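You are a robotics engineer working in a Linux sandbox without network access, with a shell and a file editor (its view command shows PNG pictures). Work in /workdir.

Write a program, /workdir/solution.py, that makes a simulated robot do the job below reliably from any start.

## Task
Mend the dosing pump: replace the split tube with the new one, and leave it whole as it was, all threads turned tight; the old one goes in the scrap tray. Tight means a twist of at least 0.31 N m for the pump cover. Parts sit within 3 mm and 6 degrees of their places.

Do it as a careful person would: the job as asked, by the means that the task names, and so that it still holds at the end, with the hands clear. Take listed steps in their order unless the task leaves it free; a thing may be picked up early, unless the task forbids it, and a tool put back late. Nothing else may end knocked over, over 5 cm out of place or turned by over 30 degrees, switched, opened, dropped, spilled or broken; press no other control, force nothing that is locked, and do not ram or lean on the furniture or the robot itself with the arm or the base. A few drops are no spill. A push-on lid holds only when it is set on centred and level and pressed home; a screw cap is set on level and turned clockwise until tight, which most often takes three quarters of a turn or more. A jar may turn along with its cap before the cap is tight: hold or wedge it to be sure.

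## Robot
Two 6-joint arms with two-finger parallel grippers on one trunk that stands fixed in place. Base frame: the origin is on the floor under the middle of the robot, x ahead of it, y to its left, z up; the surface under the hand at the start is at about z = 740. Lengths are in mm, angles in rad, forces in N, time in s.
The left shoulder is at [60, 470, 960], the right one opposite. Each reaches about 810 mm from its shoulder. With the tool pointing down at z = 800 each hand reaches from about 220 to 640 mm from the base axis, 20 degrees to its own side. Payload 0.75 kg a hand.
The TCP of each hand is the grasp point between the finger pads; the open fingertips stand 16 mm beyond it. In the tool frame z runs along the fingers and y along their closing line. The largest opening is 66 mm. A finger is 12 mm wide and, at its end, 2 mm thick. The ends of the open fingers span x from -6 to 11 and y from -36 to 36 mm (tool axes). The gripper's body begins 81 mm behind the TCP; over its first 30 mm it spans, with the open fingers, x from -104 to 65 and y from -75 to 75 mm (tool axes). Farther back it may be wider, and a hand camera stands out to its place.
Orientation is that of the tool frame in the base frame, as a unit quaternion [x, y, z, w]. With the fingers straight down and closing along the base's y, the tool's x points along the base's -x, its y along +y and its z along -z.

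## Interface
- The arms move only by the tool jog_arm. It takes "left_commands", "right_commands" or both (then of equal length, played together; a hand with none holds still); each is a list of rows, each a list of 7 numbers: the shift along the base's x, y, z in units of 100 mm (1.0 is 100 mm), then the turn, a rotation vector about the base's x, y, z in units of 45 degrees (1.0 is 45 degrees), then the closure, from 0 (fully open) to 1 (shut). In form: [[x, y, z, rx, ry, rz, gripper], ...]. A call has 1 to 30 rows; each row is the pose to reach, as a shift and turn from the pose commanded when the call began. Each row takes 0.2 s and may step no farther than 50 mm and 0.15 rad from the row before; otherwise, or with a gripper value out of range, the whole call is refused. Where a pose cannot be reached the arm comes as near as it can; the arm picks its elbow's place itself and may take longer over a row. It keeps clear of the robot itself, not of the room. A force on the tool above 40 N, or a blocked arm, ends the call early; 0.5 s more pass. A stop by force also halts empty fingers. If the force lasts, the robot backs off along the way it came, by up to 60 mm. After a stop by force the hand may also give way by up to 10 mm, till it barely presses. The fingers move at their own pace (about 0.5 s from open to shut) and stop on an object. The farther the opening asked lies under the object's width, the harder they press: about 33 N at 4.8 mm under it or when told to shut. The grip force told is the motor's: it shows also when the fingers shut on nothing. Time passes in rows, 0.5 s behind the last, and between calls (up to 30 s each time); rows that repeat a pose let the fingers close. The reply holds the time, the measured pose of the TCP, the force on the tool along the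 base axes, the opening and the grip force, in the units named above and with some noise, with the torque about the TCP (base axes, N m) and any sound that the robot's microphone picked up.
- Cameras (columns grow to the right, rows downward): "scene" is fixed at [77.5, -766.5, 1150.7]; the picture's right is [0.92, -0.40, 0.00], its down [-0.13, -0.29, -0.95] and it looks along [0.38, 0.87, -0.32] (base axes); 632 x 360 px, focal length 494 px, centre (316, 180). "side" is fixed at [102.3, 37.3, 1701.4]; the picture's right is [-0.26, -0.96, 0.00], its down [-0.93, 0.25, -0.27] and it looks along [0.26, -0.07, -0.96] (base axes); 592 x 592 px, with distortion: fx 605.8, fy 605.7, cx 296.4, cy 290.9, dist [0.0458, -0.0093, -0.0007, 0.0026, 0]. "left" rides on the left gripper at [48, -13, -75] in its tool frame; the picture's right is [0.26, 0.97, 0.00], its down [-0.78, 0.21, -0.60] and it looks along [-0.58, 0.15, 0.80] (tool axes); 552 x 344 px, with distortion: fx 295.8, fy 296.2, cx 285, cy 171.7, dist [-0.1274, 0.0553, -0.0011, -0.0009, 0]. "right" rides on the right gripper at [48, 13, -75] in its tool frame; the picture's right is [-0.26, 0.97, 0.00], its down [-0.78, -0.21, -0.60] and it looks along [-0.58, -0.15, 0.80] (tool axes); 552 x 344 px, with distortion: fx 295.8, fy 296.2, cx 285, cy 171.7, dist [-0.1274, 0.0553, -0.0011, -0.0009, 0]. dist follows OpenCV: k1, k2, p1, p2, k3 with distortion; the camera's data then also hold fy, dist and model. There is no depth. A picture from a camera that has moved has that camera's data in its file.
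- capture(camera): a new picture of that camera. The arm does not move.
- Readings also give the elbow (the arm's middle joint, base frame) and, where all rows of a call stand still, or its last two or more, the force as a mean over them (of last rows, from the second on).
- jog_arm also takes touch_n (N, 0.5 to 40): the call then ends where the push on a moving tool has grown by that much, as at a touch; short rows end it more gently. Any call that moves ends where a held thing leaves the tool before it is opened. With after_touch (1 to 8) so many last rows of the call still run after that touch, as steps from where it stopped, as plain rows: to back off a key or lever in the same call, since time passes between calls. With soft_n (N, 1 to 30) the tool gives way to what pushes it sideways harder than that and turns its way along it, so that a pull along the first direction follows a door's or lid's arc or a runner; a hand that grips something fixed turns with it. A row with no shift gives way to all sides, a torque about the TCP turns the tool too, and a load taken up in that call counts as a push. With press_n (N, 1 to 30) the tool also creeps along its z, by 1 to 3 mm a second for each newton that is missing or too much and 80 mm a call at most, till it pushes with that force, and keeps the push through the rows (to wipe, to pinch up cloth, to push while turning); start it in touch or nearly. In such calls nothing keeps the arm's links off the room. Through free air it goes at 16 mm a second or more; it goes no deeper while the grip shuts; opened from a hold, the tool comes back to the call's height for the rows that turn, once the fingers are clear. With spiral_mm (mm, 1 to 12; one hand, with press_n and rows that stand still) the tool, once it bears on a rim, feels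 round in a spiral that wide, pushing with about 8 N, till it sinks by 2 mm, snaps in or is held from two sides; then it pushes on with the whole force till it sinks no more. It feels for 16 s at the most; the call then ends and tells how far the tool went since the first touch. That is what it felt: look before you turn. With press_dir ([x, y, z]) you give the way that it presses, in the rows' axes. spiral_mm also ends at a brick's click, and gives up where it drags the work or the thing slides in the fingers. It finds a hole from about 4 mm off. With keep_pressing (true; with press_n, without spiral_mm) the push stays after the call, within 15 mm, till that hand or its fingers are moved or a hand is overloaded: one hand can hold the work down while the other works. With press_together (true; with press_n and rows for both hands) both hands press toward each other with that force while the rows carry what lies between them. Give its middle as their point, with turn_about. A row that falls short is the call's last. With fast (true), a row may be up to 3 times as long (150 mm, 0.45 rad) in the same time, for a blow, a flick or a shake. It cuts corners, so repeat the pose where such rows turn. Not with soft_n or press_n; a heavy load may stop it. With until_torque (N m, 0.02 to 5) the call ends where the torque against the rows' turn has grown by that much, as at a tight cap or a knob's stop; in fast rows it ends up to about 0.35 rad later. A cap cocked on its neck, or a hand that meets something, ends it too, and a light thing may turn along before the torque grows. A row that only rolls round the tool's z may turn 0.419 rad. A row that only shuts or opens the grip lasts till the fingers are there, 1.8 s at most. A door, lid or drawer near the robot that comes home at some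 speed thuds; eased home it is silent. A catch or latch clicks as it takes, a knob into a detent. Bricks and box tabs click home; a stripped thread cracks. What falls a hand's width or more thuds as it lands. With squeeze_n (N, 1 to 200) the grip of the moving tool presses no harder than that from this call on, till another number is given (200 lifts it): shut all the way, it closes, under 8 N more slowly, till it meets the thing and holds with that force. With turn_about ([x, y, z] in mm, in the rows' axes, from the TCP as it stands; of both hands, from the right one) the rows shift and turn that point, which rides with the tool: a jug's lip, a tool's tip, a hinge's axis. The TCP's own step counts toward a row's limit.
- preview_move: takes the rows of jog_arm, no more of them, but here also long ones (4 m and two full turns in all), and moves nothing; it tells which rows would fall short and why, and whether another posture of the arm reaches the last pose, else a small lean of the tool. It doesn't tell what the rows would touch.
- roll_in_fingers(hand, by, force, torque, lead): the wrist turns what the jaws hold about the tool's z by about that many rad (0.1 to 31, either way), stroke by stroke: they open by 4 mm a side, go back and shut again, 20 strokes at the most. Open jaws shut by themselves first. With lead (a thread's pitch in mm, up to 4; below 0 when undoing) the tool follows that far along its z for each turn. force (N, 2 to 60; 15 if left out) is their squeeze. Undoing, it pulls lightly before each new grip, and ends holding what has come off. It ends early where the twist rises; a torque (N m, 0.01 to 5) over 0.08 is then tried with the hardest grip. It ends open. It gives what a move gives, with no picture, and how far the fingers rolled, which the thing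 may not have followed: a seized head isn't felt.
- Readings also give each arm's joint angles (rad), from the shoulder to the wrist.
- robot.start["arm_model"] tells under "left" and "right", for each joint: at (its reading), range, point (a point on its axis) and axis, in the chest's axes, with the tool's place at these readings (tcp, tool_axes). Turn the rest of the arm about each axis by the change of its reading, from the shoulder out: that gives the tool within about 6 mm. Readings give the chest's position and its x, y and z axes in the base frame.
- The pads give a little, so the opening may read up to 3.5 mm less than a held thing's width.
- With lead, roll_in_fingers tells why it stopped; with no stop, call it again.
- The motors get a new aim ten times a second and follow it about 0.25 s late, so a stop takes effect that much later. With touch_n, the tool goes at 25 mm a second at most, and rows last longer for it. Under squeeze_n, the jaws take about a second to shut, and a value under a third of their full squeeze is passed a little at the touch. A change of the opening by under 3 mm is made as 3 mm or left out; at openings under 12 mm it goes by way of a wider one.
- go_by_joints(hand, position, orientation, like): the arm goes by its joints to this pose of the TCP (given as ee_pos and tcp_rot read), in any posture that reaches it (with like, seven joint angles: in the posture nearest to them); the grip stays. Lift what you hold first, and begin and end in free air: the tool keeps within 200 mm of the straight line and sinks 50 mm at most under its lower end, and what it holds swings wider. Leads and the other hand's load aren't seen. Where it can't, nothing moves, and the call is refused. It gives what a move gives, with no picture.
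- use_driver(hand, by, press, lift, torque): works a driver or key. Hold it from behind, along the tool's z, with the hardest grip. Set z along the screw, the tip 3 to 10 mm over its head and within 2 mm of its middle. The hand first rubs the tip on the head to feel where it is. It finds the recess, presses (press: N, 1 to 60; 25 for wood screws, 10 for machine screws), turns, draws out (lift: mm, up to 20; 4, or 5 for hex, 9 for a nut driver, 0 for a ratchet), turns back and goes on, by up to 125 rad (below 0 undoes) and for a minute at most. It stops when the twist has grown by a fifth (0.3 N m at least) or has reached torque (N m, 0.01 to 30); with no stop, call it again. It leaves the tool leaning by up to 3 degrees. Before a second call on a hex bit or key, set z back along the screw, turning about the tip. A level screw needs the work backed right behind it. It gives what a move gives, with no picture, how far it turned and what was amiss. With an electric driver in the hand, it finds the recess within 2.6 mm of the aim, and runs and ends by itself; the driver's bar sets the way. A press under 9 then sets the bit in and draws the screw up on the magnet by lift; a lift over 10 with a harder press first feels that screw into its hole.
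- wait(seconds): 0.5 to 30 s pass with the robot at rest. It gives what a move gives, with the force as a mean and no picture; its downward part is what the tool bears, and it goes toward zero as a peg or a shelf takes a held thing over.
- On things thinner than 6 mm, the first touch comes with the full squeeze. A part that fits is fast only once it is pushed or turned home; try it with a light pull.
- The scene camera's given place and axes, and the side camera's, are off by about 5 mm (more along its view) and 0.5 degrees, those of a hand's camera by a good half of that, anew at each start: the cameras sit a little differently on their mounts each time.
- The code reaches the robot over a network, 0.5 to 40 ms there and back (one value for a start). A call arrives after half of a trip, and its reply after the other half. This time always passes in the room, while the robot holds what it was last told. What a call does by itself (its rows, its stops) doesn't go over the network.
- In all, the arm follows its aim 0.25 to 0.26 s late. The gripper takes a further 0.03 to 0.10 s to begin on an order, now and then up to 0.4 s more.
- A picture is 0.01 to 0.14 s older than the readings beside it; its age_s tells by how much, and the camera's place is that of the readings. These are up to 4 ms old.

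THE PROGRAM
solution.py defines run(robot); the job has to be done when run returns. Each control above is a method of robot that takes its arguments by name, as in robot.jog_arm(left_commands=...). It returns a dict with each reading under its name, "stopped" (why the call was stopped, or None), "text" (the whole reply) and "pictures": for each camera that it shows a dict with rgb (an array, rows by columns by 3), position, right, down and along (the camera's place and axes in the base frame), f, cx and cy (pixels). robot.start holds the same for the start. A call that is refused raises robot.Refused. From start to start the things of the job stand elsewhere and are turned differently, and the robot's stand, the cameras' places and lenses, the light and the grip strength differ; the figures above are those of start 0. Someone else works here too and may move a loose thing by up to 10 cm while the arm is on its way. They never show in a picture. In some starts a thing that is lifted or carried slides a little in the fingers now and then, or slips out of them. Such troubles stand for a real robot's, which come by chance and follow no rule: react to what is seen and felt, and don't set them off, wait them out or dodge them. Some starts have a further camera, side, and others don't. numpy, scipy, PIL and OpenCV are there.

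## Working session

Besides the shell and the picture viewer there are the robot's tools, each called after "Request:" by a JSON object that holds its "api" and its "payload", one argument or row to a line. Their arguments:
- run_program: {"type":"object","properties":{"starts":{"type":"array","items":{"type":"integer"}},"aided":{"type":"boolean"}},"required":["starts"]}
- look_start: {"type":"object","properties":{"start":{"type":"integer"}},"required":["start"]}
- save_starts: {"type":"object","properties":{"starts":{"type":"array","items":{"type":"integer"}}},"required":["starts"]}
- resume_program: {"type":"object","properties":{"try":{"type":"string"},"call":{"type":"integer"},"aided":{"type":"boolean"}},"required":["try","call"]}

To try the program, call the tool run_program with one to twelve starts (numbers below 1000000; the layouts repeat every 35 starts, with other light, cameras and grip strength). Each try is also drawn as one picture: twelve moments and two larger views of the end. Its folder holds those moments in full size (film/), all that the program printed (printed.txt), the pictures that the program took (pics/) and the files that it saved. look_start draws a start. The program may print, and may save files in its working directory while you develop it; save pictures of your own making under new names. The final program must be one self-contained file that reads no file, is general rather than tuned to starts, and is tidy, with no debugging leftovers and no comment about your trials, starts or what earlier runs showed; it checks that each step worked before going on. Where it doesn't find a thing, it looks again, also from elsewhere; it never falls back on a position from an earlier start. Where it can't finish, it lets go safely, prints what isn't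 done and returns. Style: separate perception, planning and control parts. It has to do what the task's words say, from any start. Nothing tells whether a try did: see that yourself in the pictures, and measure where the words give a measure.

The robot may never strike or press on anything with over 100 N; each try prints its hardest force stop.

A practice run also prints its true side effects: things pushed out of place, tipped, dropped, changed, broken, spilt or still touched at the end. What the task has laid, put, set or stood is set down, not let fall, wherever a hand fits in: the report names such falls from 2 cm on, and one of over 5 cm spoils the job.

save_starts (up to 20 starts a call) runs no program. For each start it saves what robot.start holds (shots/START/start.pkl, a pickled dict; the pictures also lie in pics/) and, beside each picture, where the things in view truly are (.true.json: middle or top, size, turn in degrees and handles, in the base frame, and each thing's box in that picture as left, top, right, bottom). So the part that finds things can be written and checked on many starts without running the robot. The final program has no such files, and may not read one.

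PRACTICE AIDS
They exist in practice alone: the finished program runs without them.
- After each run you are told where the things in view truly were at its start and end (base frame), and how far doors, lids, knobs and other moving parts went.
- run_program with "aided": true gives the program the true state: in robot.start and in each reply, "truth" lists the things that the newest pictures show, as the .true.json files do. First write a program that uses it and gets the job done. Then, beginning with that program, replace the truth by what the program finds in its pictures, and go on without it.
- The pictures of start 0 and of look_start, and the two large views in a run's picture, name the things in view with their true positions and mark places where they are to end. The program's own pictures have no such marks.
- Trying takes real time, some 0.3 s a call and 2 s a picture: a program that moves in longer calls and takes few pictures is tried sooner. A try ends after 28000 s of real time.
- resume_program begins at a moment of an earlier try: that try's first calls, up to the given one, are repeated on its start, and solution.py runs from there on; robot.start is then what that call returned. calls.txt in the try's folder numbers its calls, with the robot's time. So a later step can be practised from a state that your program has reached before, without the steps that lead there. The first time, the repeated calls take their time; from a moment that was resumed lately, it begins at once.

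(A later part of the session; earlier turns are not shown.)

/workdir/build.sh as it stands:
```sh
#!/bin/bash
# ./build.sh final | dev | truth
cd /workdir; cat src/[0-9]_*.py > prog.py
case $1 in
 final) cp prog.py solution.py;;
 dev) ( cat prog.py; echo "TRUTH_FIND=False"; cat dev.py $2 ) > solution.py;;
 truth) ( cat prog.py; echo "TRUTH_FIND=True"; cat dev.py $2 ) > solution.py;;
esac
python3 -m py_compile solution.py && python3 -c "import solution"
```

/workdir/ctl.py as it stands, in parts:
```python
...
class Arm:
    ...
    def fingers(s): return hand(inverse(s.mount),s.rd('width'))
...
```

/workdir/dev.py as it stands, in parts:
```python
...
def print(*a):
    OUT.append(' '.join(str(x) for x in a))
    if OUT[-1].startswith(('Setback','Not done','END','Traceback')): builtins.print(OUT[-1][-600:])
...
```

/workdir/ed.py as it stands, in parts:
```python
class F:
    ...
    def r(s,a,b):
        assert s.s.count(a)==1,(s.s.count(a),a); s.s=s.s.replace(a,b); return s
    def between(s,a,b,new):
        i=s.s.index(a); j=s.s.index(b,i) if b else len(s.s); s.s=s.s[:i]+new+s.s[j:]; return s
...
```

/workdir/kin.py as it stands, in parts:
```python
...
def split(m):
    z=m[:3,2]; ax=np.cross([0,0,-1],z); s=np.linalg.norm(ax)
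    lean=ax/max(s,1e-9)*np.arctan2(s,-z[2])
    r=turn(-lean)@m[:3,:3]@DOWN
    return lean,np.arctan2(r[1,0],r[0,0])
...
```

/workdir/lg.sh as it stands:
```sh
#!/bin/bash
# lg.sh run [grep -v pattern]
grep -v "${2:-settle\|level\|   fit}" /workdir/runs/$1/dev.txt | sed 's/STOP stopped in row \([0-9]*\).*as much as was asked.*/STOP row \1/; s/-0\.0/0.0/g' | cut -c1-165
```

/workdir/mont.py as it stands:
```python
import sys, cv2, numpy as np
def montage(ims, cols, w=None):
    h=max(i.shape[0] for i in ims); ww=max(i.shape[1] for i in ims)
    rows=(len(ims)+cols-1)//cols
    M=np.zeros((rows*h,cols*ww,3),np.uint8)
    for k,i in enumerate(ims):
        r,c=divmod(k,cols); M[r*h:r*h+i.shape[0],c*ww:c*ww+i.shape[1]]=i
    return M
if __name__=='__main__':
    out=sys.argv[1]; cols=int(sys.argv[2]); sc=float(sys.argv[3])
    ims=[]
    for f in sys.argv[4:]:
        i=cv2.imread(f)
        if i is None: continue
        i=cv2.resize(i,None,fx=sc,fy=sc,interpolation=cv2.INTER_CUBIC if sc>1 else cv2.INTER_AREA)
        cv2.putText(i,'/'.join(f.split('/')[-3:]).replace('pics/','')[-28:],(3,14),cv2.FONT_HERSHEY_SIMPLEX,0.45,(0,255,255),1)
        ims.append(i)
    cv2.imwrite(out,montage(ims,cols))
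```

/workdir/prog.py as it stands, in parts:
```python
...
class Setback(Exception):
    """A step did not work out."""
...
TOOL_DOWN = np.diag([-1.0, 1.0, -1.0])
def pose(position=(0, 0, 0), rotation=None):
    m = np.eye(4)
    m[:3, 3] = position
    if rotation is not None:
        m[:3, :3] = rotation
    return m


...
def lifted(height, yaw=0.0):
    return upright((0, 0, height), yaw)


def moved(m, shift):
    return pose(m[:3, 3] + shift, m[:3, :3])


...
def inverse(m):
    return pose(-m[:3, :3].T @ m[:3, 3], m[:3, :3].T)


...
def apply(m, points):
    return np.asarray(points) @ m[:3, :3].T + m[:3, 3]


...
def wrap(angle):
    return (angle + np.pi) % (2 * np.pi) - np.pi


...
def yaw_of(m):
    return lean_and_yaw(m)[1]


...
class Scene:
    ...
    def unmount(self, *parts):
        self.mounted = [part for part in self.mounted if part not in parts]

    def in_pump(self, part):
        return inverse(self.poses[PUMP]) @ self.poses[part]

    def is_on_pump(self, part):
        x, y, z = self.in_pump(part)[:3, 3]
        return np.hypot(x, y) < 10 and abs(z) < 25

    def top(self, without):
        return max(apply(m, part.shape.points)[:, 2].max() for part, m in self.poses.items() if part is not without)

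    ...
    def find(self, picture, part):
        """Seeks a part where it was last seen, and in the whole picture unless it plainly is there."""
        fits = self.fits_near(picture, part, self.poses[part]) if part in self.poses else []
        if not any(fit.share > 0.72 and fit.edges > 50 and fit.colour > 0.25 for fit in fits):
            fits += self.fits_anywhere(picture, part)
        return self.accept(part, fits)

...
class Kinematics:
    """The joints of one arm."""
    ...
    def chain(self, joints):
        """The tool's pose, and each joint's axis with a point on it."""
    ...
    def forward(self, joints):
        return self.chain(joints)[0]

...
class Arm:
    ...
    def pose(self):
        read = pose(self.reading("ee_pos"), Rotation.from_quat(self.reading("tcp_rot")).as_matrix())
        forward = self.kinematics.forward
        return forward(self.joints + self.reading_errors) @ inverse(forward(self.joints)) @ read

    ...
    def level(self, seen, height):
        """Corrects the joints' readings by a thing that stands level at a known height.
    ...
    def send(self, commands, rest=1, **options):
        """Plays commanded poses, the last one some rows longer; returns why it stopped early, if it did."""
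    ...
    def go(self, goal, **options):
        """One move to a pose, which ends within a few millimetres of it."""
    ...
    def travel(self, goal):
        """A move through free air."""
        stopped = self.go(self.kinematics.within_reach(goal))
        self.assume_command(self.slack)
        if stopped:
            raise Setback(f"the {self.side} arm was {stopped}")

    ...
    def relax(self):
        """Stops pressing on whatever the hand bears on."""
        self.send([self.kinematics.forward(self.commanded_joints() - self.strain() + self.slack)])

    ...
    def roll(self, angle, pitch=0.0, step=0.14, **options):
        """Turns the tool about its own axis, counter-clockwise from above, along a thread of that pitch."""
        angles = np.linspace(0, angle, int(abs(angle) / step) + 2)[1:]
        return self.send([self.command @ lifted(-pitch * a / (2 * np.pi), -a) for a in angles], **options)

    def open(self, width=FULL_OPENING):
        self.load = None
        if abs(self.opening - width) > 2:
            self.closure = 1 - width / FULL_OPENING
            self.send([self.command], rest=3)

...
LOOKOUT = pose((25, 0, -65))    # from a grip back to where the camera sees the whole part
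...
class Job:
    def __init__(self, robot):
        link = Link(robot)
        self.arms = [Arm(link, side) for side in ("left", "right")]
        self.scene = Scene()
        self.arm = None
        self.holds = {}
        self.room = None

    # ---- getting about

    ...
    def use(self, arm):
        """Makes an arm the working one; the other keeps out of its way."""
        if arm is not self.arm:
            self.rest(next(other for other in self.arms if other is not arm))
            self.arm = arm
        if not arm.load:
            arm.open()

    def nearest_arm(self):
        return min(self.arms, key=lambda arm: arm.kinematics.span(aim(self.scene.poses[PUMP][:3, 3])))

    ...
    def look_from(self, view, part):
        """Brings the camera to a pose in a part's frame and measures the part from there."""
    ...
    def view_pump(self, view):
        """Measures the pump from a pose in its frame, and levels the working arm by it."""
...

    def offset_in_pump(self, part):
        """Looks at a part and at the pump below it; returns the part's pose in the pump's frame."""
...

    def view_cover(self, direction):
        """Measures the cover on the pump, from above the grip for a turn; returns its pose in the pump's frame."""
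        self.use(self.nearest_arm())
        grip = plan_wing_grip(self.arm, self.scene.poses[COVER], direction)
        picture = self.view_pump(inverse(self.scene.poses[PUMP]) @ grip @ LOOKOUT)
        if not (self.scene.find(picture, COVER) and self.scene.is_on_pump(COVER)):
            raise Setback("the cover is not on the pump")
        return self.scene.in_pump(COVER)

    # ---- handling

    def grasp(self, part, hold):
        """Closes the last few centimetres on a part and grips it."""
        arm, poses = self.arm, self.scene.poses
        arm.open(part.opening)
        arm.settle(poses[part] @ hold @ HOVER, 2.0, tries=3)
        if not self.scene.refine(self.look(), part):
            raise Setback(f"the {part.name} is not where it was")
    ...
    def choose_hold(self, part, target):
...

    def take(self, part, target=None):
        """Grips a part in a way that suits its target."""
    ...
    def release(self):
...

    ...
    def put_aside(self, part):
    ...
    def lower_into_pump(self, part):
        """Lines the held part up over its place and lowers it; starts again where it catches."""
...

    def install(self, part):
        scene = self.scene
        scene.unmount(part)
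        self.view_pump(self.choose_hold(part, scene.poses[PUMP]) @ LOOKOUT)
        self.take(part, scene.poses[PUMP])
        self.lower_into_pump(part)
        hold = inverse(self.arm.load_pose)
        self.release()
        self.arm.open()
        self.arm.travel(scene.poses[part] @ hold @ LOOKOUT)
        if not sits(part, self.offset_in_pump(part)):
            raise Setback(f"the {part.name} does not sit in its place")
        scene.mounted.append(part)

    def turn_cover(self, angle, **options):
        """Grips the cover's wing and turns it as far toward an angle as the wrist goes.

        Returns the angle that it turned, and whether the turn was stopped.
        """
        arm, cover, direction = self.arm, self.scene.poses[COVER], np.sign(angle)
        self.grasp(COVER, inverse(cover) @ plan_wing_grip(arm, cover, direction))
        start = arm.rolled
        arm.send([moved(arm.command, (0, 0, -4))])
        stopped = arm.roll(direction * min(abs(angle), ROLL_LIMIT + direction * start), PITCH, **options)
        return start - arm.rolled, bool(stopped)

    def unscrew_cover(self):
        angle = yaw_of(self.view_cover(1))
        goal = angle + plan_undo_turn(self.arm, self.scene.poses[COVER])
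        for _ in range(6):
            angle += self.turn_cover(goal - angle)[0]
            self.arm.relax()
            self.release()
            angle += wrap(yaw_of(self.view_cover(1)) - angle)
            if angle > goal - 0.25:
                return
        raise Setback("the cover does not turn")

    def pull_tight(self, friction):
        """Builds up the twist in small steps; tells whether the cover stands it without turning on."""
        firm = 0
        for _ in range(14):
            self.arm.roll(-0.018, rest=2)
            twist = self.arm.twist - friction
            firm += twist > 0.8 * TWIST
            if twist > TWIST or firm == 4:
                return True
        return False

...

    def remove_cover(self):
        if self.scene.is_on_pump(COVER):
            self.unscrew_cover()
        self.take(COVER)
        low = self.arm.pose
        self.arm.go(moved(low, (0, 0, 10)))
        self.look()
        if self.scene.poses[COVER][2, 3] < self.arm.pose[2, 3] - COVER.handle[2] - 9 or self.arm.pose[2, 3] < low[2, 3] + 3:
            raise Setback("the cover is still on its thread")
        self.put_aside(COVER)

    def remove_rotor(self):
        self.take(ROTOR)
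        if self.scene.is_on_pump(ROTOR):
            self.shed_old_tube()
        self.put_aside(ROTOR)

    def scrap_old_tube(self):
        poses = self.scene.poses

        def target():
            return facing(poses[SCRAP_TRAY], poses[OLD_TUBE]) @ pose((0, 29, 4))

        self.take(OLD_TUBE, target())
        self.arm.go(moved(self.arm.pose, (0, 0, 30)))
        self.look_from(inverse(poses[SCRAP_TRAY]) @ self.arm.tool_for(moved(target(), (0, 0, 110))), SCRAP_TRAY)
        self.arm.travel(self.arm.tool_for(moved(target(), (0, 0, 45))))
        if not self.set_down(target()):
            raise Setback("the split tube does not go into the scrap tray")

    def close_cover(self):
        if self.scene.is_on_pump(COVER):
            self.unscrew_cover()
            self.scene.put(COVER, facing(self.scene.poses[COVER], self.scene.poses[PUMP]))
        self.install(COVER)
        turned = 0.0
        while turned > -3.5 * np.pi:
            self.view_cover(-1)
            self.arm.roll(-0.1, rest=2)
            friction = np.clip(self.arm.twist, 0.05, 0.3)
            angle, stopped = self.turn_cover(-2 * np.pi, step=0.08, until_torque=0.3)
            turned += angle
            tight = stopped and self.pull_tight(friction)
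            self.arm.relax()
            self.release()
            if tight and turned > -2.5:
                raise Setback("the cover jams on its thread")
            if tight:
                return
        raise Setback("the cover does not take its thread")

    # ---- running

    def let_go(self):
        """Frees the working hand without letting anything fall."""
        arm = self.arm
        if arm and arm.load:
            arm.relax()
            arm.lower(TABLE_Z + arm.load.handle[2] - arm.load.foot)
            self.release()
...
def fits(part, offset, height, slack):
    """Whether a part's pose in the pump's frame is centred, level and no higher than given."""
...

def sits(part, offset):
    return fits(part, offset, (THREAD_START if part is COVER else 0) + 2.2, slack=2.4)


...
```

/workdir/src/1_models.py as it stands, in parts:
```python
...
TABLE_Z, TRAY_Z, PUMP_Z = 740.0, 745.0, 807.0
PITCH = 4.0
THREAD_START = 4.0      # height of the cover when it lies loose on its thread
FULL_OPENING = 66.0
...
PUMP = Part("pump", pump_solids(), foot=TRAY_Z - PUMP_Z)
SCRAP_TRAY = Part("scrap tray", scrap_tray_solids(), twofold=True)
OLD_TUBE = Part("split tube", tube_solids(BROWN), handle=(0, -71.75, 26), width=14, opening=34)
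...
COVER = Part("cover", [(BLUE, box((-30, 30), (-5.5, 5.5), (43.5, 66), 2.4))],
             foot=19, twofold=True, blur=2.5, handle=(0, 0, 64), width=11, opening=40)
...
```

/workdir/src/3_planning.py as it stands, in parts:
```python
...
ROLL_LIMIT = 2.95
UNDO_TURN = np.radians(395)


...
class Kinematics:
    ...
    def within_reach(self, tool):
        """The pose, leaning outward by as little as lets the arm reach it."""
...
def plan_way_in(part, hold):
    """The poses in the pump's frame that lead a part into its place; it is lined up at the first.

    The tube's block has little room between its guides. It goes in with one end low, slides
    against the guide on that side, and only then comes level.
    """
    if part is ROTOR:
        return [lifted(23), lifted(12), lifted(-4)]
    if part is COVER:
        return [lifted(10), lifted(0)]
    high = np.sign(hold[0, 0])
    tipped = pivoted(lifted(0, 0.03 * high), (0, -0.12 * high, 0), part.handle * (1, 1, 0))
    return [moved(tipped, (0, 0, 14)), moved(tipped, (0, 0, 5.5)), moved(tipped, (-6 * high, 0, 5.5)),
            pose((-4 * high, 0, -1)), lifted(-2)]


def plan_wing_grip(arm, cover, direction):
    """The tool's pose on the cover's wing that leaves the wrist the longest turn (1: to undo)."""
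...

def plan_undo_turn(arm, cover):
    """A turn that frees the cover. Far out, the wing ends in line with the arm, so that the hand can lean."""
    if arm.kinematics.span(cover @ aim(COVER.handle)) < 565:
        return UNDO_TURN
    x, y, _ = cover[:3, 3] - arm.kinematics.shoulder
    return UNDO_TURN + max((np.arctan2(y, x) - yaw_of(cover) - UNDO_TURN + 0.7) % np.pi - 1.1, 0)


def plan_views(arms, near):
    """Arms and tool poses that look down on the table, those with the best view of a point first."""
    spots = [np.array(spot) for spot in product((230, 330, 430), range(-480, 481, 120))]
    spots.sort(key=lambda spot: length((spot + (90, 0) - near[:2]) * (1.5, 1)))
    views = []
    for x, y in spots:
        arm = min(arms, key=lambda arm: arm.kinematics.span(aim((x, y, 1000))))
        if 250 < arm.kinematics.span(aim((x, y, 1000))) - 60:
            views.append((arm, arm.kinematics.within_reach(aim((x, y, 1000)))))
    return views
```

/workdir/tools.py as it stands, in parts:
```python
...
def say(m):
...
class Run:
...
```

```bash
cd /workdir && cat ed.py && python3 - <<'E'
from ed import F
with F(3) as f:
    f.between("def plan_undo_turn(arm, cover):","def plan_views(arms, near):",'''def plan_undo_stroke(wound, stroke):
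    """How far to undo the cover in one grip, given how far it is wound on and how far the wrist goes.

    A loose cover that is let go catches its thread again and then jams if turned further back.
    So the last stroke leads from well inside the thread to beyond its end.
    """
    if wound < 0.2:
        return 0.0
    return wound + 0.6 if stroke > wound + 0.6 else min(stroke, wound - 1.2)


''')
    f.r("UNDO_TURN = np.radians(395)\n","")
    f.r("""        return [lifted(10), lifted(0)]""","""        return [lifted(10, -0.12), lifted(0, -0.12)]""")
    f.r("""    against the guide on that side, and only then comes level.
""","""    against the guide on that side, and only then comes level. The cover's thread is a little
    short of a full turn, so it is set on slightly ahead.
""")
with F(1) as f:
    f.r("PITCH = 4.0\n","PITCH, THREAD_TURN = 4.0, 2 * np.pi\n")
with F(5) as f:
    f.r("        self.room = None\n","        self.room = None\n        self.wound = THREAD_TURN    # how far the cover is screwed on\n")
    f.between("    def view_cover(self, direction):","    # ---- handling",'''    def view_cover(self, direction):
        """Measures the cover on the pump from above the grip for a turn, and how far it has truly turned."""
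        scene, expected = self.scene, self.scene.in_pump(COVER)
        self.use(self.nearest_arm())
        grip = plan_wing_grip(self.arm, scene.poses[COVER], direction)
        picture = self.view_pump(inverse(scene.poses[PUMP]) @ grip @ LOOKOUT)
        if not (scene.find(picture, COVER) and scene.is_on_pump(COVER)):
            raise Setback("the cover is not on the pump")
        self.wound -= wrap(yaw_of(scene.in_pump(COVER)) - yaw_of(expected))

''')
    f.between("    def install(self, part):","    def pull_tight(self, friction):",'''    def install(self, part):
        scene = self.scene
        scene.unmount(part)
        if self.arm.load is not part:
            self.view_pump(self.choose_hold(part, scene.poses[PUMP]) @ LOOKOUT)
            self.take(part, scene.poses[PUMP])
        self.lower_into_pump(part)
        hold = inverse(self.arm.load_pose)
        self.release()
        self.arm.open()
        self.arm.travel(scene.poses[part] @ hold @ LOOKOUT)
        if not sits(part, self.offset_in_pump(part)):
            raise Setback(f"the {part.name} does not sit in its place")
        scene.mounted.append(part)

    def grip_wing(self, direction):
        """Grips the cover for a turn (1: to undo); returns how far the wrist can then go."""
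        arm, cover = self.arm, self.scene.poses[COVER]
        self.grasp(COVER, inverse(cover) @ plan_wing_grip(arm, cover, direction))
        return ROLL_LIMIT + direction * arm.rolled

    def turn_cover(self, angle, **options):
        """Turns the gripped cover under a light push; tells whether the turn was stopped."""
        arm, start = self.arm, self.arm.rolled
        arm.send([moved(arm.command, (0, 0, -4))])
        stopped = arm.roll(angle, PITCH, **options)
        self.wound += arm.rolled - start
        return bool(stopped)

    def lift_cover(self):
        """Tries the gripped cover with a light pull; tells whether it came off."""
        arm, low = self.arm, self.arm.pose
        self.scene.unmount(COVER)
        arm.go(arm.kinematics.within_reach(moved(low, (0, 0, 17))))
        if arm.pose[2, 3] > low[2, 3] + 10 and self.offset_in_pump(COVER)[2, 3] > THREAD_START + 6:
            return True
        arm.go(low)
        return False

    def unscrew_cover(self):
        """Undoes the cover, and ends with it in the fingers."""
        for _ in range(7):
            self.view_cover(1)
            angle = plan_undo_stroke(self.wound, self.grip_wing(1))
            if angle:
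                self.turn_cover(angle, until_torque=1.0)
                self.arm.relax()
            if self.wound < 0.2:
                if self.lift_cover():
                    return
                self.wound = 1.0
            self.release()
        raise Setback("the cover does not come off")

''')
    f.between("    def remove_cover(self):","    def remove_rotor(self):",'''    def remove_cover(self):
        if self.scene.is_on_pump(COVER):
            self.unscrew_cover()
        else:
            self.take(COVER)
        self.put_aside(COVER)

''')
    f.between("    def close_cover(self):","    # ---- running",'''    def close_cover(self):
        if COVER not in self.scene.mounted:
            if self.scene.is_on_pump(COVER):
                self.unscrew_cover()
            self.wound = 0.0
            self.install(COVER)
        tight = False
        for _ in range(6):
            self.view_cover(-1)
            self.arm.roll(-0.1, rest=2)
            friction = np.clip(self.arm.twist, 0.05, 0.3)
            tight = self.turn_cover(-self.grip_wing(-1), step=0.08, until_torque=0.3) and self.pull_tight(friction)
            self.arm.relax()
            self.release()
            if tight or self.wound > 1.6 * THREAD_TURN:
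                break
        if not (tight and self.wound > 0.6 * THREAD_TURN):
            self.scene.unmount(COVER)
            self.wound = min(self.wound, THREAD_TURN)
            raise Setback("the cover does not run on its thread")

''')
    f.r('''            raise Setback("the split tube does not go into the scrap tray")
''','''            raise Setback("the split tube does not go into the scrap tray")
        picture = self.look_from(inverse(poses[SCRAP_TRAY]) @ moved(self.arm.pose, (0, 0, 80)), SCRAP_TRAY)
        if not (self.scene.find(picture, OLD_TUBE) and self.scene.is_scrapped(OLD_TUBE)):
            raise Setback("the split tube does not lie in the scrap tray")
''')
    f.r('''    return fits(part, offset, (THREAD_START if part is COVER else 0) + 2.2, slack=2.4)''','''    if part is COVER:
        return fits(part, offset, THREAD_START + 2.2, slack=2.4)
    return fits(part, offset, 3.3, slack=2.4) and abs(yaw_of(offset)) < np.radians(5)''')
with F(2) as f:
    f.r('''    def top(self, without):''','''    def is_scrapped(self, part):
        points = apply(inverse(self.poses[SCRAP_TRAY]) @ self.poses[part], part.shape.points)
        return (np.abs(points) < SCRAP_TRAY.shape.points.max(0) + (3, 3, 20)).all()

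    def top(self, without):''')
E
grep -n "def plan_views" -B3 src/3_planning.py | head; ./build.sh dev
```

```text
class F:
    def __init__(s,n):
        import glob; s.p=glob.glob(f'/workdir/src/{n}_*.py')[0] if isinstance(n,int) else n; s.s=open(s.p).read()
    def r(s,a,b):
        assert s.s.count(a)==1,(s.s.count(a),a); s.s=s.s.replace(a,b); return s
    def between(s,a,b,new):
        i=s.s.index(a); j=s.s.index(b,i) if b else len(s.s); s.s=s.s[:i]+new+s.s[j:]; return s
    def __enter__(s): return s
    def __exit__(s,e,*a):
        if e is None: open(s.p,'w').write(s.s)
200-    return wound + 0.6 if stroke > wound + 0.6 else min(stroke, wound - 1.2)
201-
202-
203:def plan_views(arms, near):
```

```bash
cd /workdir && python3 - <<'E'
from ed import F
with F(5) as f:
    f.r('''            if angle:
                self.turn_cover(angle, until_torque=1.0)
                self.arm.relax()
            if self.wound < 0.2:
                if self.lift_cover():
                    return
                self.wound = 1.0
''','''            jammed = angle > 0 and self.turn_cover(angle, until_torque=1.0)
            self.arm.relax()
            if jammed or self.wound < 0.2:
                if self.lift_cover():
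                    return
                self.wound = max(self.wound, 1.0)
''')
E
./build.sh dev
```

```text
(no output)
```

Request:
{"api": "run_program", "payload": {
  "starts": [2,6,23,1,5],
  "aided": true
}}

```text
start 2: the program ran to its end; ended at 564 s after 420 calls; force stops 0; side effects: none; picture: runs/020_start2/film.png
truly, at the start (base frame, mm): dosing pump middle [437.0, 28.0, 789.0], turned -74.0 degrees; new tube middle [453.0, 175.0, 760.0], turned -102.0 degrees; pump rotor middle [452.0, 32.0, 825.0], turned -74.0 degrees; pump cover middle [452.0, 32.0, 849.0], turned -74.0 degrees; split tube middle [425.0, 25.0, 822.0], turned -74.0 degrees; scrap tray top [428.0, -126.0, 749.0], turned -91.0 degrees; scrap tray middle [428.0, -126.0, 760.0], turned -91.0 degrees; service tray middle [441.0, 22.0, 748.0], turned -91.0 degrees
truly, at the end (base frame, mm): dosing pump middle [438.0, 29.0, 789.0], turned -74.0 degrees; new tube middle [427.0, 25.0, 822.0], turned -73.0 degrees; pump rotor middle [452.0, 33.0, 825.0], turned -73.0 degrees; pump cover middle [452.0, 33.0, 850.0], turned -71.0 degrees; split tube middle [429.0, -126.0, 764.0], turned -92.0 degrees; scrap tray top [429.0, -126.0, 749.0], turned -91.0 degrees; blue coupling middle [411.0, -441.0, 748.0], turned 0.0 degrees; red coupling middle [368.0, -551.0, 748.0], turned 0.0 degrees; red coupling middle [497.0, -431.0, 748.0], turned 0.0 degrees; black plug middle [325.0, -583.0, 748.0], turned 180.0 degrees; scrap tray middle [429.0, -126.0, 760.0], turned -91.0 degrees; detergent pack middle [614.0, -454.0, 822.0], turned -90.0 degrees; blue coupling middle [454.0, -601.0, 748.0], turned 0.0 degrees; rinse aid pack middle [614.0, -555.0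, 822.0], turned -90.0 degrees; blue hose middle [412.0, -675.0, 744.0]
Setback: the rotor does not go into its place.
Setback: the cover is not where it was.
Setback: the cover does not sit in its place.
END 420 calls 563.8 s; cpu 25 new tubeT(0 1 0|t0 y1) rotorT(0 -0 0|t0 y1)

start 6: the program ran to its end; ended at 468 s after 321 calls; force stops 1, the hardest at 42 N; side effects: none; picture: runs/020_start6/film.png
truly, at the start (base frame, mm): dosing pump middle [411.0, -16.0, 789.0], turned -107.0 degrees; new tube middle [399.0, 119.0, 760.0], turned -93.0 degrees; pump rotor middle [425.0, -20.0, 825.0], turned -107.0 degrees; pump cover middle [425.0, -20.0, 849.0], turned -107.0 degrees; split tube middle [399.0, -12.0, 822.0], turned -107.0 degrees; scrap tray top [438.0, -192.0, 749.0], turned -93.0 degrees; scrap tray middle [438.0, -192.0, 760.0], turned -93.0 degrees; service tray middle [456.0, -45.0, 748.0], turned -93.0 degrees; blue coupling middle [411.0, -441.0, 748.0], turned 0.0 degrees; red coupling middle [497.0, -431.0, 748.0], turned 0.0 degrees; detergent pack middle [614.0, -454.0, 822.0], turned -90.0 degrees
truly, at the end (base frame, mm): dosing pump middle [412.0, -14.0, 789.0], turned -107.0 degrees; new tube middle [401.0, -10.0, 822.0], turned -107.0 degrees; pump rotor middle [426.0, -19.0, 825.0], turned -108.0 degrees; pump cover middle [427.0, -19.0, 850.0], turned -110.0 degrees; split tube middle [448.0, -193.0, 764.0], turned -96.0 degrees; scrap tray top [439.0, -191.0, 749.0], turned -93.0 degrees; blue coupling middle [411.0, -441.0, 748.0], turned 0.0 degrees; scrap tray middle [439.0, -191.0, 760.0], turned -93.0 degrees; red coupling middle [497.0, -431.0, 748.0], turned 0.0 degrees; red coupling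 middle [368.0, -551.0, 748.0], turned 0.0 degrees; black plug middle [325.0, -583.0, 748.0], turned 180.0 degrees; detergent pack middle [614.0, -454.0, 822.0], turned -90.0 degrees; blue coupling middle [454.0, -601.0, 748.0], turned 0.0 degrees; rinse aid pack middle [614.0, -555.0, 822.0], turned -90.0 degrees; service tray middle [457.0, -44.0, 748.0], turned -93.0 degrees
Setback: the right hand met something.
END 321 calls 468.1 s; cpu 24 new tubeT(-1 1 0|t0 y-0) rotorT(-0 -0 0|t0 y-1)

start 23: the program ran to its end; ended at 119 s after 69 calls; force stops 0; side effects: none; picture: runs/020_start23/film.png
truly, at the start (base frame, mm): dosing pump middle [452.0, -26.0, 789.0], turned -87.0 degrees; new tube middle [388.0, 139.0, 760.0], turned 82.0 degrees; pump rotor middle [467.0, -25.0, 825.0], turned -87.0 degrees; pump cover middle [467.0, -25.0, 849.0], turned -87.0 degrees; split tube middle [440.0, -27.0, 822.0], turned -87.0 degrees; scrap tray top [390.0, -187.0, 749.0], turned -91.0 degrees; scrap tray middle [390.0, -187.0, 760.0], turned -91.0 degrees; service tray middle [403.0, -40.0, 748.0], turned -91.0 degrees; blue coupling middle [361.0, -391.0, 748.0], turned 0.0 degrees; detergent pack middle [564.0, -404.0, 822.0], turned -90.0 degrees
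truly, at the end (base frame, mm): dosing pump middle [452.0, -26.0, 789.0], turned -87.0 degrees; new tube middle [388.0, 139.0, 760.0], turned 82.0 degrees; pump rotor middle [467.0, -25.0, 825.0], turned -87.0 degrees; pump cover middle [474.0, -21.0, 846.0], turned -50.0 degrees; split tube middle [440.0, -27.0, 822.0], turned -87.0 degrees; scrap tray top [390.0, -187.0, 749.0], turned -91.0 degrees; blue coupling middle [361.0, -391.0, 748.0], turned 0.0 degrees; red coupling middle [318.0, -501.0, 748.0], turned 0.0 degrees; red coupling middle [447.0, -381.0, 748.0], turned 0.0 degrees; black plug middle [275.0, -533.0, 748.0], turned 180.0 degrees; scrap tray middle [390.0, -187.0, 760.0], turned -91.0 degrees; detergent pack middle [564.0, -404.0, 822.0], turned -90.0 degrees; blue coupling middle [404.0, -551.0, 748.0], turned 0.0 degrees; rinse aid pack middle [564.0, -505.0, 822.0], turned -90.0 degrees; blue hose middle [362.0, -625.0, 744.0]; red hose middle [447.0, -615.0, 744.0]
Setback: the cover is not on the pump.
Setback: no hand can move the cover.
Setback: no hand can move the cover.
Setback: no hand can move the cover.
Not done: take the cover off.
Not done: take the rotor out.
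Not done: put the split tube in the scrap tray.
Not done: fit the new tube.
Not done: fit the rotor.
Not done: screw the cover on tight.
END 69 calls 118.7 s; cpu 11 new tubeT(-173 -98 -62|t0 y169) rotorT(-0 0 0|t0 y-0)

start 1: the program ran to its end; ended at 341 s after 245 calls; force stops 0; side effects: none; picture: runs/020_start1/film.png
truly, at the start (base frame, mm): dosing pump middle [433.0, -14.0, 789.0], turned -95.0 degrees; new tube middle [373.0, 136.0, 760.0], turned -90.0 degrees; pump rotor middle [448.0, -15.0, 825.0], turned -95.0 degrees; pump cover middle [448.0, -15.0, 849.0], turned -95.0 degrees; split tube middle [420.0, -13.0, 822.0], turned -95.0 degrees; scrap tray top [429.0, -172.0, 749.0], turned -90.0 degrees; scrap tray middle [429.0, -172.0, 760.0], turned -90.0 degrees; service tray middle [440.0, -24.0, 748.0], turned -90.0 degrees; blue coupling middle [411.0, -441.0, 748.0], turned 0.0 degrees; red coupling middle [497.0, -431.0, 748.0], turned 0.0 degrees; detergent pack middle [614.0, -454.0, 822.0], turned -90.0 degrees
truly, at the end (base frame, mm): dosing pump middle [428.0, -20.0, 789.0], turned -42.0 degrees; new tube middle [373.0, 136.0, 760.0], turned -90.0 degrees; pump rotor middle [438.0, -8.0, 825.0], turned -42.0 degrees; pump cover middle [425.0, -328.0, 763.0], turned 180.0 degrees; split tube middle [420.0, -28.0, 822.0], turned -42.0 degrees; scrap tray top [430.0, -175.0, 749.0], turned -90.0 degrees; blue coupling middle [411.0, -441.0, 748.0], turned 0.0 degrees; red coupling middle [497.0, -431.0, 748.0], turned 0.0 degrees; red coupling middle [368.0, -551.0, 748.0], turned 0.0 degrees; scrap tray middle [430.0, -175.0, 760.0], turned -90.0 degrees; black plug middle [325.0, -583.0, 748.0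], turned 180.0 degrees; detergent pack middle [614.0, -454.0, 822.0], turned -90.0 degrees; rinse aid pack middle [614.0, -555.0, 822.0], turned -90.0 degrees; blue hose middle [412.0, -675.0, 744.0]
Setback: the pump is not where it was.
Setback: there is no room on the table.
Setback: there is no room on the table.
Setback: there is no room on the table.
Setback: there is no room on the table.
Not done: take the rotor out.
Not done: put the split tube in the scrap tray.
Not done: fit the new tube.
Not done: fit the rotor.
Not done: screw the cover on tight.
END 245 calls 341.2 s; cpu 12 new tubeT(-124 83 -62|t0 y-48) rotorT(-1 -3 21|t8 y-4)

start 5: the program ran to its end; ended at 482 s after 355 calls; force stops 0; side effects: none; picture: runs/020_start5/film.png
truly, at the start (base frame, mm): dosing pump middle [358.0, 94.0, 789.0], turned -82.0 degrees; new tube middle [350.0, 243.0, 760.0], turned -95.0 degrees; pump rotor middle [373.0, 96.0, 825.0], turned -82.0 degrees; pump cover middle [373.0, 96.0, 849.0], turned -82.0 degrees; split tube middle [346.0, 92.0, 822.0], turned -82.0 degrees; scrap tray top [382.0, -69.0, 749.0], turned -95.0 degrees; scrap tray middle [382.0, -69.0, 760.0], turned -95.0 degrees; service tray middle [404.0, 78.0, 748.0], turned -95.0 degrees; blue coupling middle [361.0, -341.0, 748.0], turned 0.0 degrees; red coupling middle [447.0, -331.0, 748.0], turned 0.0 degrees; detergent pack middle [564.0, -355.0, 822.0], turned -90.0 degrees; pump leaflet middle [717.0, 116.0, 873.0], turned -85.0 degrees
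truly, at the end (base frame, mm): dosing pump middle [359.0, 92.0, 789.0], turned -82.0 degrees; new tube middle [348.0, 90.0, 822.0], turned -81.0 degrees; pump rotor middle [375.0, 94.0, 825.0], turned -81.0 degrees; pump cover middle [374.0, 94.0, 850.0], turned -79.0 degrees; split tube middle [409.0, -77.0, 764.0], turned -94.0 degrees; scrap tray top [383.0, -70.0, 749.0], turned -95.0 degrees; blue coupling middle [361.0, -341.0, 748.0], turned 0.0 degrees; red coupling middle [318.0, -451.0, 748.0], turned 0.0 degrees; black plug middle [275.0, -483.0, 748.0], turned 180.0 degrees; red coupling middle [447.0, -331.0, 748.0], turned 0.0 degrees; detergent pack middle [564.0, -355.0, 822.0], turned -90.0 degrees; blue coupling middle [404.0, -501.0, 748.0], turned 0.0 degrees; rinse aid pack middle [564.0, -456.0, 822.0], turned -90.0 degrees; blue hose middle [362.0, -575.0, 744.0]; red hose middle [447.0, -565.0, 744.0]; service tray middle [405.0, 77.0, 748.0], turned -95.0 degrees
Setback: the rotor does not go into its place.
END 355 calls 481.8 s; cpu 24 new tubeT(-0 2 0|t0 y1) rotorT(0 1 0|t0 y1)
```

```bash
cd /workdir && echo == 23; ./lg.sh 020_start23 "settle\|level" | sed -n '/Done: find/,/no hand/p'; echo == 1;  ./lg.sh 020_start1 "settle\|level" | sed -n '/Done: find/,/no room/p'
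```

```text
== 23
Done: find the parts.
   anywhere23 pump 0.74/558 c0.35 (466.2 -10.9 807.8|-0.1 -0.6 -84.7) T(467 -25.2 807|t0 y-87)
   fit23 pump 0.40/629 c0.20 0.74/558 c0.35 (466.2 -10.9 807.8|-0.1 -0.6 -84.7) T(467 -25.2 807|t0 y-87)
   fit23 cover 1.00/54 c0.89 1.00/53 c0.89 (463.0 -11.2 805.4|0.0 0.0 -84.9) T(467 -25 806.5|t0 y-87)
   fit28 cover 1.00/128 c0.72 (463.7 -10.1 807.8|0.0 0.0 -84.9) T(467 -25 806.5|t0 y-87)
[32] close_on r (463.6 -11.4 870.3|4.7 -4.0 -84.7) s599 F -13 -14 0 M 0.06 0.19 -0.1 tw-0.12 w 11.5
[35] roll r (463.8 -11.5 872.3|5.3 -4.3 -153.5) s597 F -8 -8 2 M -0.17 0.03 -0.2 tw-0.19 w 11.2
   fit43 pump 0.76/441 c0.50 (462.0 -9.9 807.0|0.4 0.7 -84.7) T(467 -25.2 807|t0 y-87)
   fit43 cover 1.00/83 c0.84 1.00/85 c0.86 (466.5 -11.5 809.1|0.0 0.0 -154.2) T(467 -25 810.5|t0 y-156)
   fit47 cover 1.00/123 c0.80 (467.3 -13.3 810.2|0.1 0.1 -154.0) T(467 -25 810.5|t0 y-156)
[52] close_on r (468.2 -12.6 873.3|5.4 -4.4 26.2) s599 F -5 -3 5 M 0.07 0.01 0.0 tw0.01 w 11.2
[54] roll r (464.9 -13.5 874.8|4.6 -3.1 130.0) s601 F -8 -6 8 M 0.07 0.38 -0.22 tw-0.25 w 11.2
   anywhere64 pump T(467 -25.2 807|t0 y-87)
   fit64 pump 0.71/498 c0.45 (468.1 -13.1 807.5|0.1 -0.6 -84.8) T(467 -25.2 807|t0 y-87)
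   fit64 cover 0.71/99 c0.61 0.75/99 c0.60 (463.8 -3.1 846.4|0.0 0.0 -48.7) T(474 -21 803.5|t16 y-50)
Setback: the cover is not on the pump.
Setback: no hand can move the cover.
== 1
Done: find the parts.
   fit18 pump 0.87/572 c0.37 (438.0 -7.7 806.4|0.0 -0.5 -94.1) T(447.9 -15.3 807|t0 y-95)
   fit18 cover 1.00/84 c0.78 0.95/94 c0.71 (435.3 -7.5 808.6|0.0 0.0 -94.0) T(448 -15 806.5|t0 y-95)
   fit23 cover 1.00/126 c0.76 (434.8 -7.7 807.2|0.1 0.2 -93.9) T(448 -15 806.5|t0 y-95)
[28] close_on r (434.9 -8.7 870.5|1.4 -1.1 -94.4) s598 F 0 0 1 M 0.22 0.09 0.12 tw0.11 w 11.1
[31] roll r (435.5 -8.6 873.5|1.8 -1.5 -163.9) s597 F 14 16 1 M -0.28 0.35 -0.18 tw-0.18 w 11.1
   fit39 pump 0.85/462 c0.45 (434.9 -8.5 806.8|0.2 0.1 -93.9) T(447.9 -15.3 807|t0 y-95)
   fit39 cover 1.00/55 c0.77 1.00/86 c0.82 (435.9 -9.8 809.5|0.0 0.0 -163.9) T(448 -15 810.5|t0 y-165)
   fit43 cover 1.00/132 c0.77 (435.9 -9.8 809.4|-0.2 -0.1 -164.0) T(448 -15 810.5|t0 y-165)
[48] close_on r (438.0 -8.7 878.2|1.6 -1.6 16.0) s600 F -8 -10 0 M -0.12 -0.18 -0.13 tw-0.12 w 11.1
[50] roll r (434.3 -6.3 880.6|1.5 -0.9 120.9) s601 F -13 -15 -1 M 0.07 0.07 -0.11 tw-0.11 w 11.1
   fit60 pump 0.81/553 c0.39 (436.6 -8.3 807.3|-0.1 0.2 -94.2) T(447.9 -15.3 807|t0 y-95)
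   fit60 cover 0.98/81 c0.73 1.00/77 c0.73 (436.6 -5.8 819.6|0.0 0.0 -60.5) T(448 -15 810.5|t0 y-61)
   fit64 cover 0.91/76 c0.56 (437.0 -6.8 819.1|0.0 0.0 -60.2) T(448 -15 810.5|t0 y-61)
[66] close_on r (436.0 -7.4 881.1|2.4 -1.8 -59.9) s598 F -2 -2 6 M 0.01 0.25 -0.1 tw-0.11 w 11.1
[68] STOP stopped in row 5 (right hand): the torque grew by the amount asked; the commanded pose is now the measured one
[68] roll r (436.8 -7.0 880.8|2.7 -1.7 -31.7) s598 F -13 -15 -5 M 0.03 -0.16 -0.45 tw-0.44 w 18.5
   anywhere76 pump 0.81/549 c0.41 (437.5 -3.3 806.6|-0.1 -0.2 -57.9) T(447.9 -10.3 807|t0 y-59)
   fit76 pump 0.35/513 c0.28 0.81/549 c0.41 (437.5 -3.3 806.6|-0.1 -0.2 -57.9) T(447.9 -10.3 807|t0 y-59)
   fit76 cover 1.00/82 c0.67 1.00/80 c0.72 (435.2 -2.6 812.6|0.0 0.0 -31.5) T(447 -10 810.5|t0 y-32)
   fit79 cover 1.00/75 c0.70 (434.9 -3.2 810.5|0.1 0.0 -31.4) T(447 -10 810.5|t0 y-32)
[82] close_on r (435.3 -3.4 871.9|2.6 -2.0 -31.5) s597 F 14 18 0 M -0.3 0.27 0.01 tw0.01 w 11.2
[84] STOP stopped in row 7 (right hand): the torque grew by the amount asked; the commanded pose is now the measured one
[84] roll r (431.0 -1.3 872.0|2.9 -1.9 13.5) s596 F 10 14 4 M -0.35 0.13 -0.39 tw-0.38 w 16.7
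   fit87 pump 0.13/443 c0.29 NOT SEEN T(437 -8.9 807|t0 y-42)
Setback: the pump is not where it was.
[90] STOP stopped in row 5 (right hand): the force on the tool changed
[92] lower r (428.7 -1.7 872.2|3.5 -2.4 13.4) s591 F 8 10 10 M -0.64 0.34 0.08 tw0.07 w 11.2
   fit98 pump 0.80/541 c0.43 (425.9 -1.7 806.5|-0.4 -0.3 -40.9) T(438 -8.9 807|t0 y-42)
   fit98 cover 1.00/57 c0.83 1.00/90 c0.85 (424.9 -0.4 810.4|0.0 0.0 13.4) T(437 -9 811.5|t0 y12)
   fit103 cover 1.00/127 c0.77 (424.3 -0.6 810.9|0.2 0.1 13.5) T(437 -9 811.5|t0 y12)
[108] close_on r (423.6 -1.0 875.8|1.2 -0.7 13.5) s599 F -4 -4 0 M 0.12 0.02 0.04 tw0.04 w 10.9
[110] roll r (424.2 -1.1 875.4|1.5 -1.7 114.6) s597 F 9 12 2 M -0.22 0.36 -0.13 tw-0.13 w 10.9
[113] rel cover (6.2 -2.5 24.7|0.4 -5.5 153.8) T(-0 -2 20|t2 y155) 0.76 0.89 0.73 F -7 -10 0
   spot [ 423. -318.] room 70
   fit117 cover 0.96/103 c0.57 0.94/102 c0.57 (421.4 -319.1 771.0|-0.1 0.0 179.6) T(427 -327 769.5|t5 y180)
[120] STOP stopped in row 5 (right hand): the force on the tool changed
[120] lower r (420.2 -320.5 784.2|-0.4 5.6 -179.5) s409 F 5 1 -3 M 0.16 -0.22 0.07 tw0.08 w 10.9
Done: take the cover off.
   plan rotor left (0.0 0.0 37.0|4.6 -14.3 -162.0) [555]
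   fit128 pump 0.85/658 c0.44 (437.5 2.0 807.6|-1.0 0.4 -37.5) T(438 -8.9 807|t0 y-42)
   fit128 rotor 0.90/108 c0.60 0.90/106 c0.60 (439.9 7.1 808.6|0.0 0.0 -38.6) T(438 -8 807|t0 y-42)
   fit131 rotor 0.88/118 c0.61 (439.9 7.2 807.9|0.0 0.0 -38.2) T(438 -8 807|t0 y-42)
[135] close_on l (439.4 5.9 844.5|-5.0 -14.3 159.7) s561 F -8 12 1 M 0.04 0.02 0.1 tw0.08 w 20.0
   fit144 rotor 0.88/115 c0.56 (439.6 7.0 829.3|5.3 -5.5 -37.3) T(435 -9 828|t7 y-41)
      hung 0.66/114 c0.23 (-1.7 -1.5 22.1|8.1 -2.9 1.9)
      hung 0.82/93 c0.33 (-0.5 -0.2 1.7|0.6 -1.1 0.9)
   hangs False rotor (-0.1 0.2 22.5|7.6 -1.2 0.2) T(-2 -2 21|t7 y1) tube T(-1 0 0|t0 y0)
Setback: there is no room on the table.
```

```bash
cd /workdir && cat > mv.py <<'E'
from tools import *
name,a,b=sys.argv[1],int(sys.argv[2]),int(sys.argv[3]); r=Run(name)
st=pickle.load(open('shots/%d/start.pkl'%(int(name.split('start')[1])%35),'rb')); K={s:Kinematics(st,s) for s in ('left','right')}
for side,c0,j0,sl,c1,j1,stop,nrows,load,n,F,M,dsag in r.moves:
    if a<=n<=b:
        k=K[side]; t=lambda j:say(k.forward(j)@pose(rotation=TOOL_DOWN))
        print(n,side[0],'cmd',t(c1),'e%.3f'%c1[2],'act',t(j1),'e%.3f'%j1[2],'F',*np.round(F).astype(int),'STOP' if stop else '')
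E
python3 mv.py 020_start23 52 61; python3 mv.py 020_start1 48 57; python3 - <<'E'
import pickle
st=pickle.load(open('/workdir/shots/23/start.pkl','rb')); print(st['arm_model']['right']['range'])
E
```

```text
52 r cmd (475.8 -33.4 870.8|-0.0 -5.7 26.2) e0.483 act (471.4 -28.2 867.4|0.7 -5.3 26.3) e0.494 F -5 -3 5 
53 r cmd (475.8 -33.4 866.8|-0.0 -5.7 26.2) e0.499 act (471.8 -28.3 868.0|0.7 -5.5 26.3) e0.496 F 4 9 9 
54 r cmd (475.7 -33.4 867.9|-0.0 -5.7 130.3) e0.498 act (468.4 -29.3 868.7|-0.1 -4.0 129.8) e0.433 F -8 -6 8 
55 r cmd (472.6 -28.0 891.0|1.5 -5.6 129.9) e0.432 act (471.7 -28.5 878.5|0.2 -3.9 129.5) e0.269 F -7 -6 1 
56 r cmd (468.9 -31.9 906.1|3.6 -7.4 130.9) e0.650 act (468.3 -31.8 881.8|1.7 -5.1 130.6) e0.579 F 16 19 0 
57 r cmd (473.1 -28.5 898.4|1.1 -5.5 129.7) e0.316 act (473.1 -33.2 885.5|0.1 -3.8 129.1) e0.297 F -3 -5 0 
58 r cmd (473.1 -28.5 898.4|1.1 -5.5 129.7) e0.316 act (472.9 -33.4 887.6|0.1 -3.8 129.0) e0.286 F -6 -8 2 
59 r cmd (472.4 -29.4 940.2|4.6 -8.7 130.5) e0.516 act (470.2 -29.4 918.0|2.7 -6.3 130.1) e0.450 F 15 16 1 
60 r cmd (472.9 -29.1 940.1|4.4 -7.9 129.9) e0.449 act (468.9 -29.0 916.7|2.6 -6.3 130.3) e0.468 F 16 17 0 
61 r cmd (471.7 -30.3 949.4|4.9 -8.3 129.9) e0.474 act (467.9 -30.1 924.8|3.0 -6.6 130.4) e0.492 F 11 12 -1 
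48 r cmd (450.7 -4.3 895.1|3.4 -5.6 16.2) e0.437 act (447.2 -6.0 878.6|2.2 -4.4 16.1) e0.464 F -8 -10 0 
49 r cmd (450.7 -4.3 891.1|3.4 -5.6 16.2) e0.460 act (447.1 -6.1 877.0|2.1 -4.4 16.1) e0.471 F 11 14 5 
50 r cmd (450.6 -4.3 892.2|3.4 -5.6 120.7) e0.459 act (443.9 -4.3 880.0|2.1 -3.5 120.8) e0.417 F -13 -15 -1 
51 r cmd (446.1 -1.6 902.4|3.8 -5.1 120.8) e0.416 act (443.7 -1.7 892.2|2.8 -3.5 120.9) e0.321 F -1 -1 0 
52 r cmd (444.5 -3.6 919.0|6.0 -6.8 121.5) e0.588 act (443.0 -2.6 898.6|4.4 -4.8 121.5) e0.524 F 14 17 0 
53 r cmd (446.3 -2.2 897.8|3.0 -4.6 120.5) e0.354 act (442.5 -4.4 886.9|1.8 -2.9 120.8) e0.312 F -8 -10 0 
54 r cmd (446.3 -2.2 897.8|3.0 -4.6 120.5) e0.354 act (443.4 -3.2 888.8|2.1 -3.2 120.8) e0.286 F -6 -8 0 
55 r cmd (445.2 -3.6 936.8|6.6 -7.5 121.3) e0.545 act (444.0 -3.2 916.4|5.0 -5.7 121.1) e0.501 F 14 17 1 
56 r cmd (444.5 1.2 939.3|7.1 -7.3 121.4) e0.485 act (443.2 -4.2 914.1|4.8 -5.5 121.3) e0.518 F 14 17 1 
57 r cmd (444.1 0.6 937.9|6.5 -6.8 121.4) e0.447 act (442.4 -4.5 927.0|4.8 -5.4 121.3) e0.457 F -12 -14 -3 
[[-3.05433, 3.05433], [-1.81514, 1.22173], [0.0, 0.0], [0.03491, 3.10669], [-3.05433, 3.05433], [-1.8326, 2.19911], [-3.05433, 3.05433]]
```

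```bash
cd /workdir && cat > tq.py <<'E'
from tools import *
def load(name):
    r=Run(name); st=pickle.load(open('shots/%d/start.pkl'%(int(name.split('start')[1])%35),'rb')); K={s:Kinematics(st,s) for s in ('left','right')}
    out=[]; last={}
    for side,c0,j0,sl,c1,j1,stop,nrows,ld,n,F,M,dsag in r.moves:
        k=K[side]; tool,axes,pts=k.chain(j1)
        tau=-(np.cross(axes,(tool[:3,3]-pts)/1000)@np.array(F)+axes@np.array(M))
        if side in last and not stop:
            out.append(dict(side=side,n=n,t0=last[side],t1=tau,ds=(c1-j1)-(c0-j0)-dsag,dj=j1-j0,dc=c1-c0,e=min(j1[2],j0[2]),load=ld,sl=sl,j=j1))
        last[side]=tau
    return out
if __name__=='__main__':
  for name in sys.argv[1:]:
    D=load(name)
    for side in ('left','right'):
        d=[x for x in D if x['side']==side and abs(x['dj']).max()<0.12 and x['e']>0.8]
        if len(d)<20: continue
        print(name,side,len(d))
        big=[x for x in D if x['side']==side and not x['load']]
        for i in range(6):
            dt=np.array([x['t1'][i]-x['t0'][i] for x in d]); ds=np.array([x['ds'][i] for x in d])*1000
            k=(dt@ds)/(dt@dt); 
            up=[x['t1'][i] for x in big if x['dj'][i]>0.02]; dn=[x['t1'][i] for x in big if x['dj'][i]<-0.02]
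            print('  j%d mrad/Nm %.1f sd ds %.1f resid %.1f | tau up %.2f±%.2f down %.2f±%.2f'%(i,k,ds.std(),(ds-k*dt).std(),np.median(up),np.std(up),np.median(dn),np.std(dn)))
E
python3 tq.py 020_start5 020_start2 020_start6 018_start4
```

```text
020_start5 left 190
  j0 mrad/Nm 3.1 sd ds 3.8 resid 3.6 | tau up 0.03±0.25 down -0.23±0.23
  j1 mrad/Nm 3.9 sd ds 14.4 resid 11.2 | tau up 0.80±1.23 down -1.21±1.12
  j2 mrad/Nm 2.7 sd ds 8.9 resid 5.4 | tau up 2.00±1.08 down -1.64±1.07
  j3 mrad/Nm 0.7 sd ds 3.3 resid 3.3 | tau up 0.07±0.18 down -0.07±0.14
  j4 mrad/Nm 0.6 sd ds 7.3 resid 7.3 | tau up 0.03±1.45 down 0.15±1.17
  j5 mrad/Nm 39.5 sd ds 6.6 resid 4.5 | tau up 0.12±0.04 down -0.11±0.03
020_start2 left 128
  j0 mrad/Nm -0.1 sd ds 3.9 resid 3.9 | tau up 0.12±0.33 down -0.25±0.54
  j1 mrad/Nm 3.9 sd ds 16.3 resid 13.5 | tau up -0.64±1.73 down -0.44±1.45
  j2 mrad/Nm 2.1 sd ds 9.4 resid 6.9 | tau up 1.68±1.64 down -2.19±1.91
  j3 mrad/Nm -0.5 sd ds 3.3 resid 3.3 | tau up -0.17±0.27 down 0.11±0.18
  j4 mrad/Nm 0.6 sd ds 7.1 resid 6.9 | tau up 0.05±2.17 down 0.26±2.06
  j5 mrad/Nm 38.9 sd ds 6.0 resid 4.2 | tau up 0.09±0.03 down -0.08±0.03
020_start6 right 104
  j0 mrad/Nm 2.5 sd ds 3.8 resid 3.6 | tau up -0.01±0.32 down -0.27±0.26
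  j1 mrad/Nm 3.3 sd ds 15.6 resid 12.3 | tau up -0.40±2.12 down -1.05±1.10
  j2 mrad/Nm 2.1 sd ds 9.1 resid 6.5 | tau up 2.25±1.68 down -2.35±1.76
  j3 mrad/Nm 3.6 sd ds 3.4 resid 3.4 | tau up -0.04±0.23 down -0.08±0.16
  j4 mrad/Nm 0.4 sd ds 7.2 resid 7.2 | tau up -0.09±2.09 down 0.78±2.04
  j5 mrad/Nm 40.7 sd ds 6.2 resid 4.8 | tau up 0.08±0.03 down -0.07±0.04
018_start4 left 121
  j0 mrad/Nm 3.8 sd ds 4.1 resid 3.7 | tau up 0.19±0.29 down -0.38±0.31
  j1 mrad/Nm 2.5 sd ds 14.4 resid 13.6 | tau up 0.97±1.74 down 0.14±1.24
  j2 mrad/Nm 2.2 sd ds 9.4 resid 6.4 | tau up 2.41±1.50 down -2.17±1.67
  j3 mrad/Nm 5.7 sd ds 3.8 resid 3.6 | tau up -0.05±0.24 down 0.01±0.24
  j4 mrad/Nm -0.1 sd ds 6.1 resid 6.1 | tau up -0.19±2.13 down 0.48±1.66
  j5 mrad/Nm 40.1 sd ds 6.9 resid 4.8 | tau up 0.09±0.05 down -0.11±0.04
```

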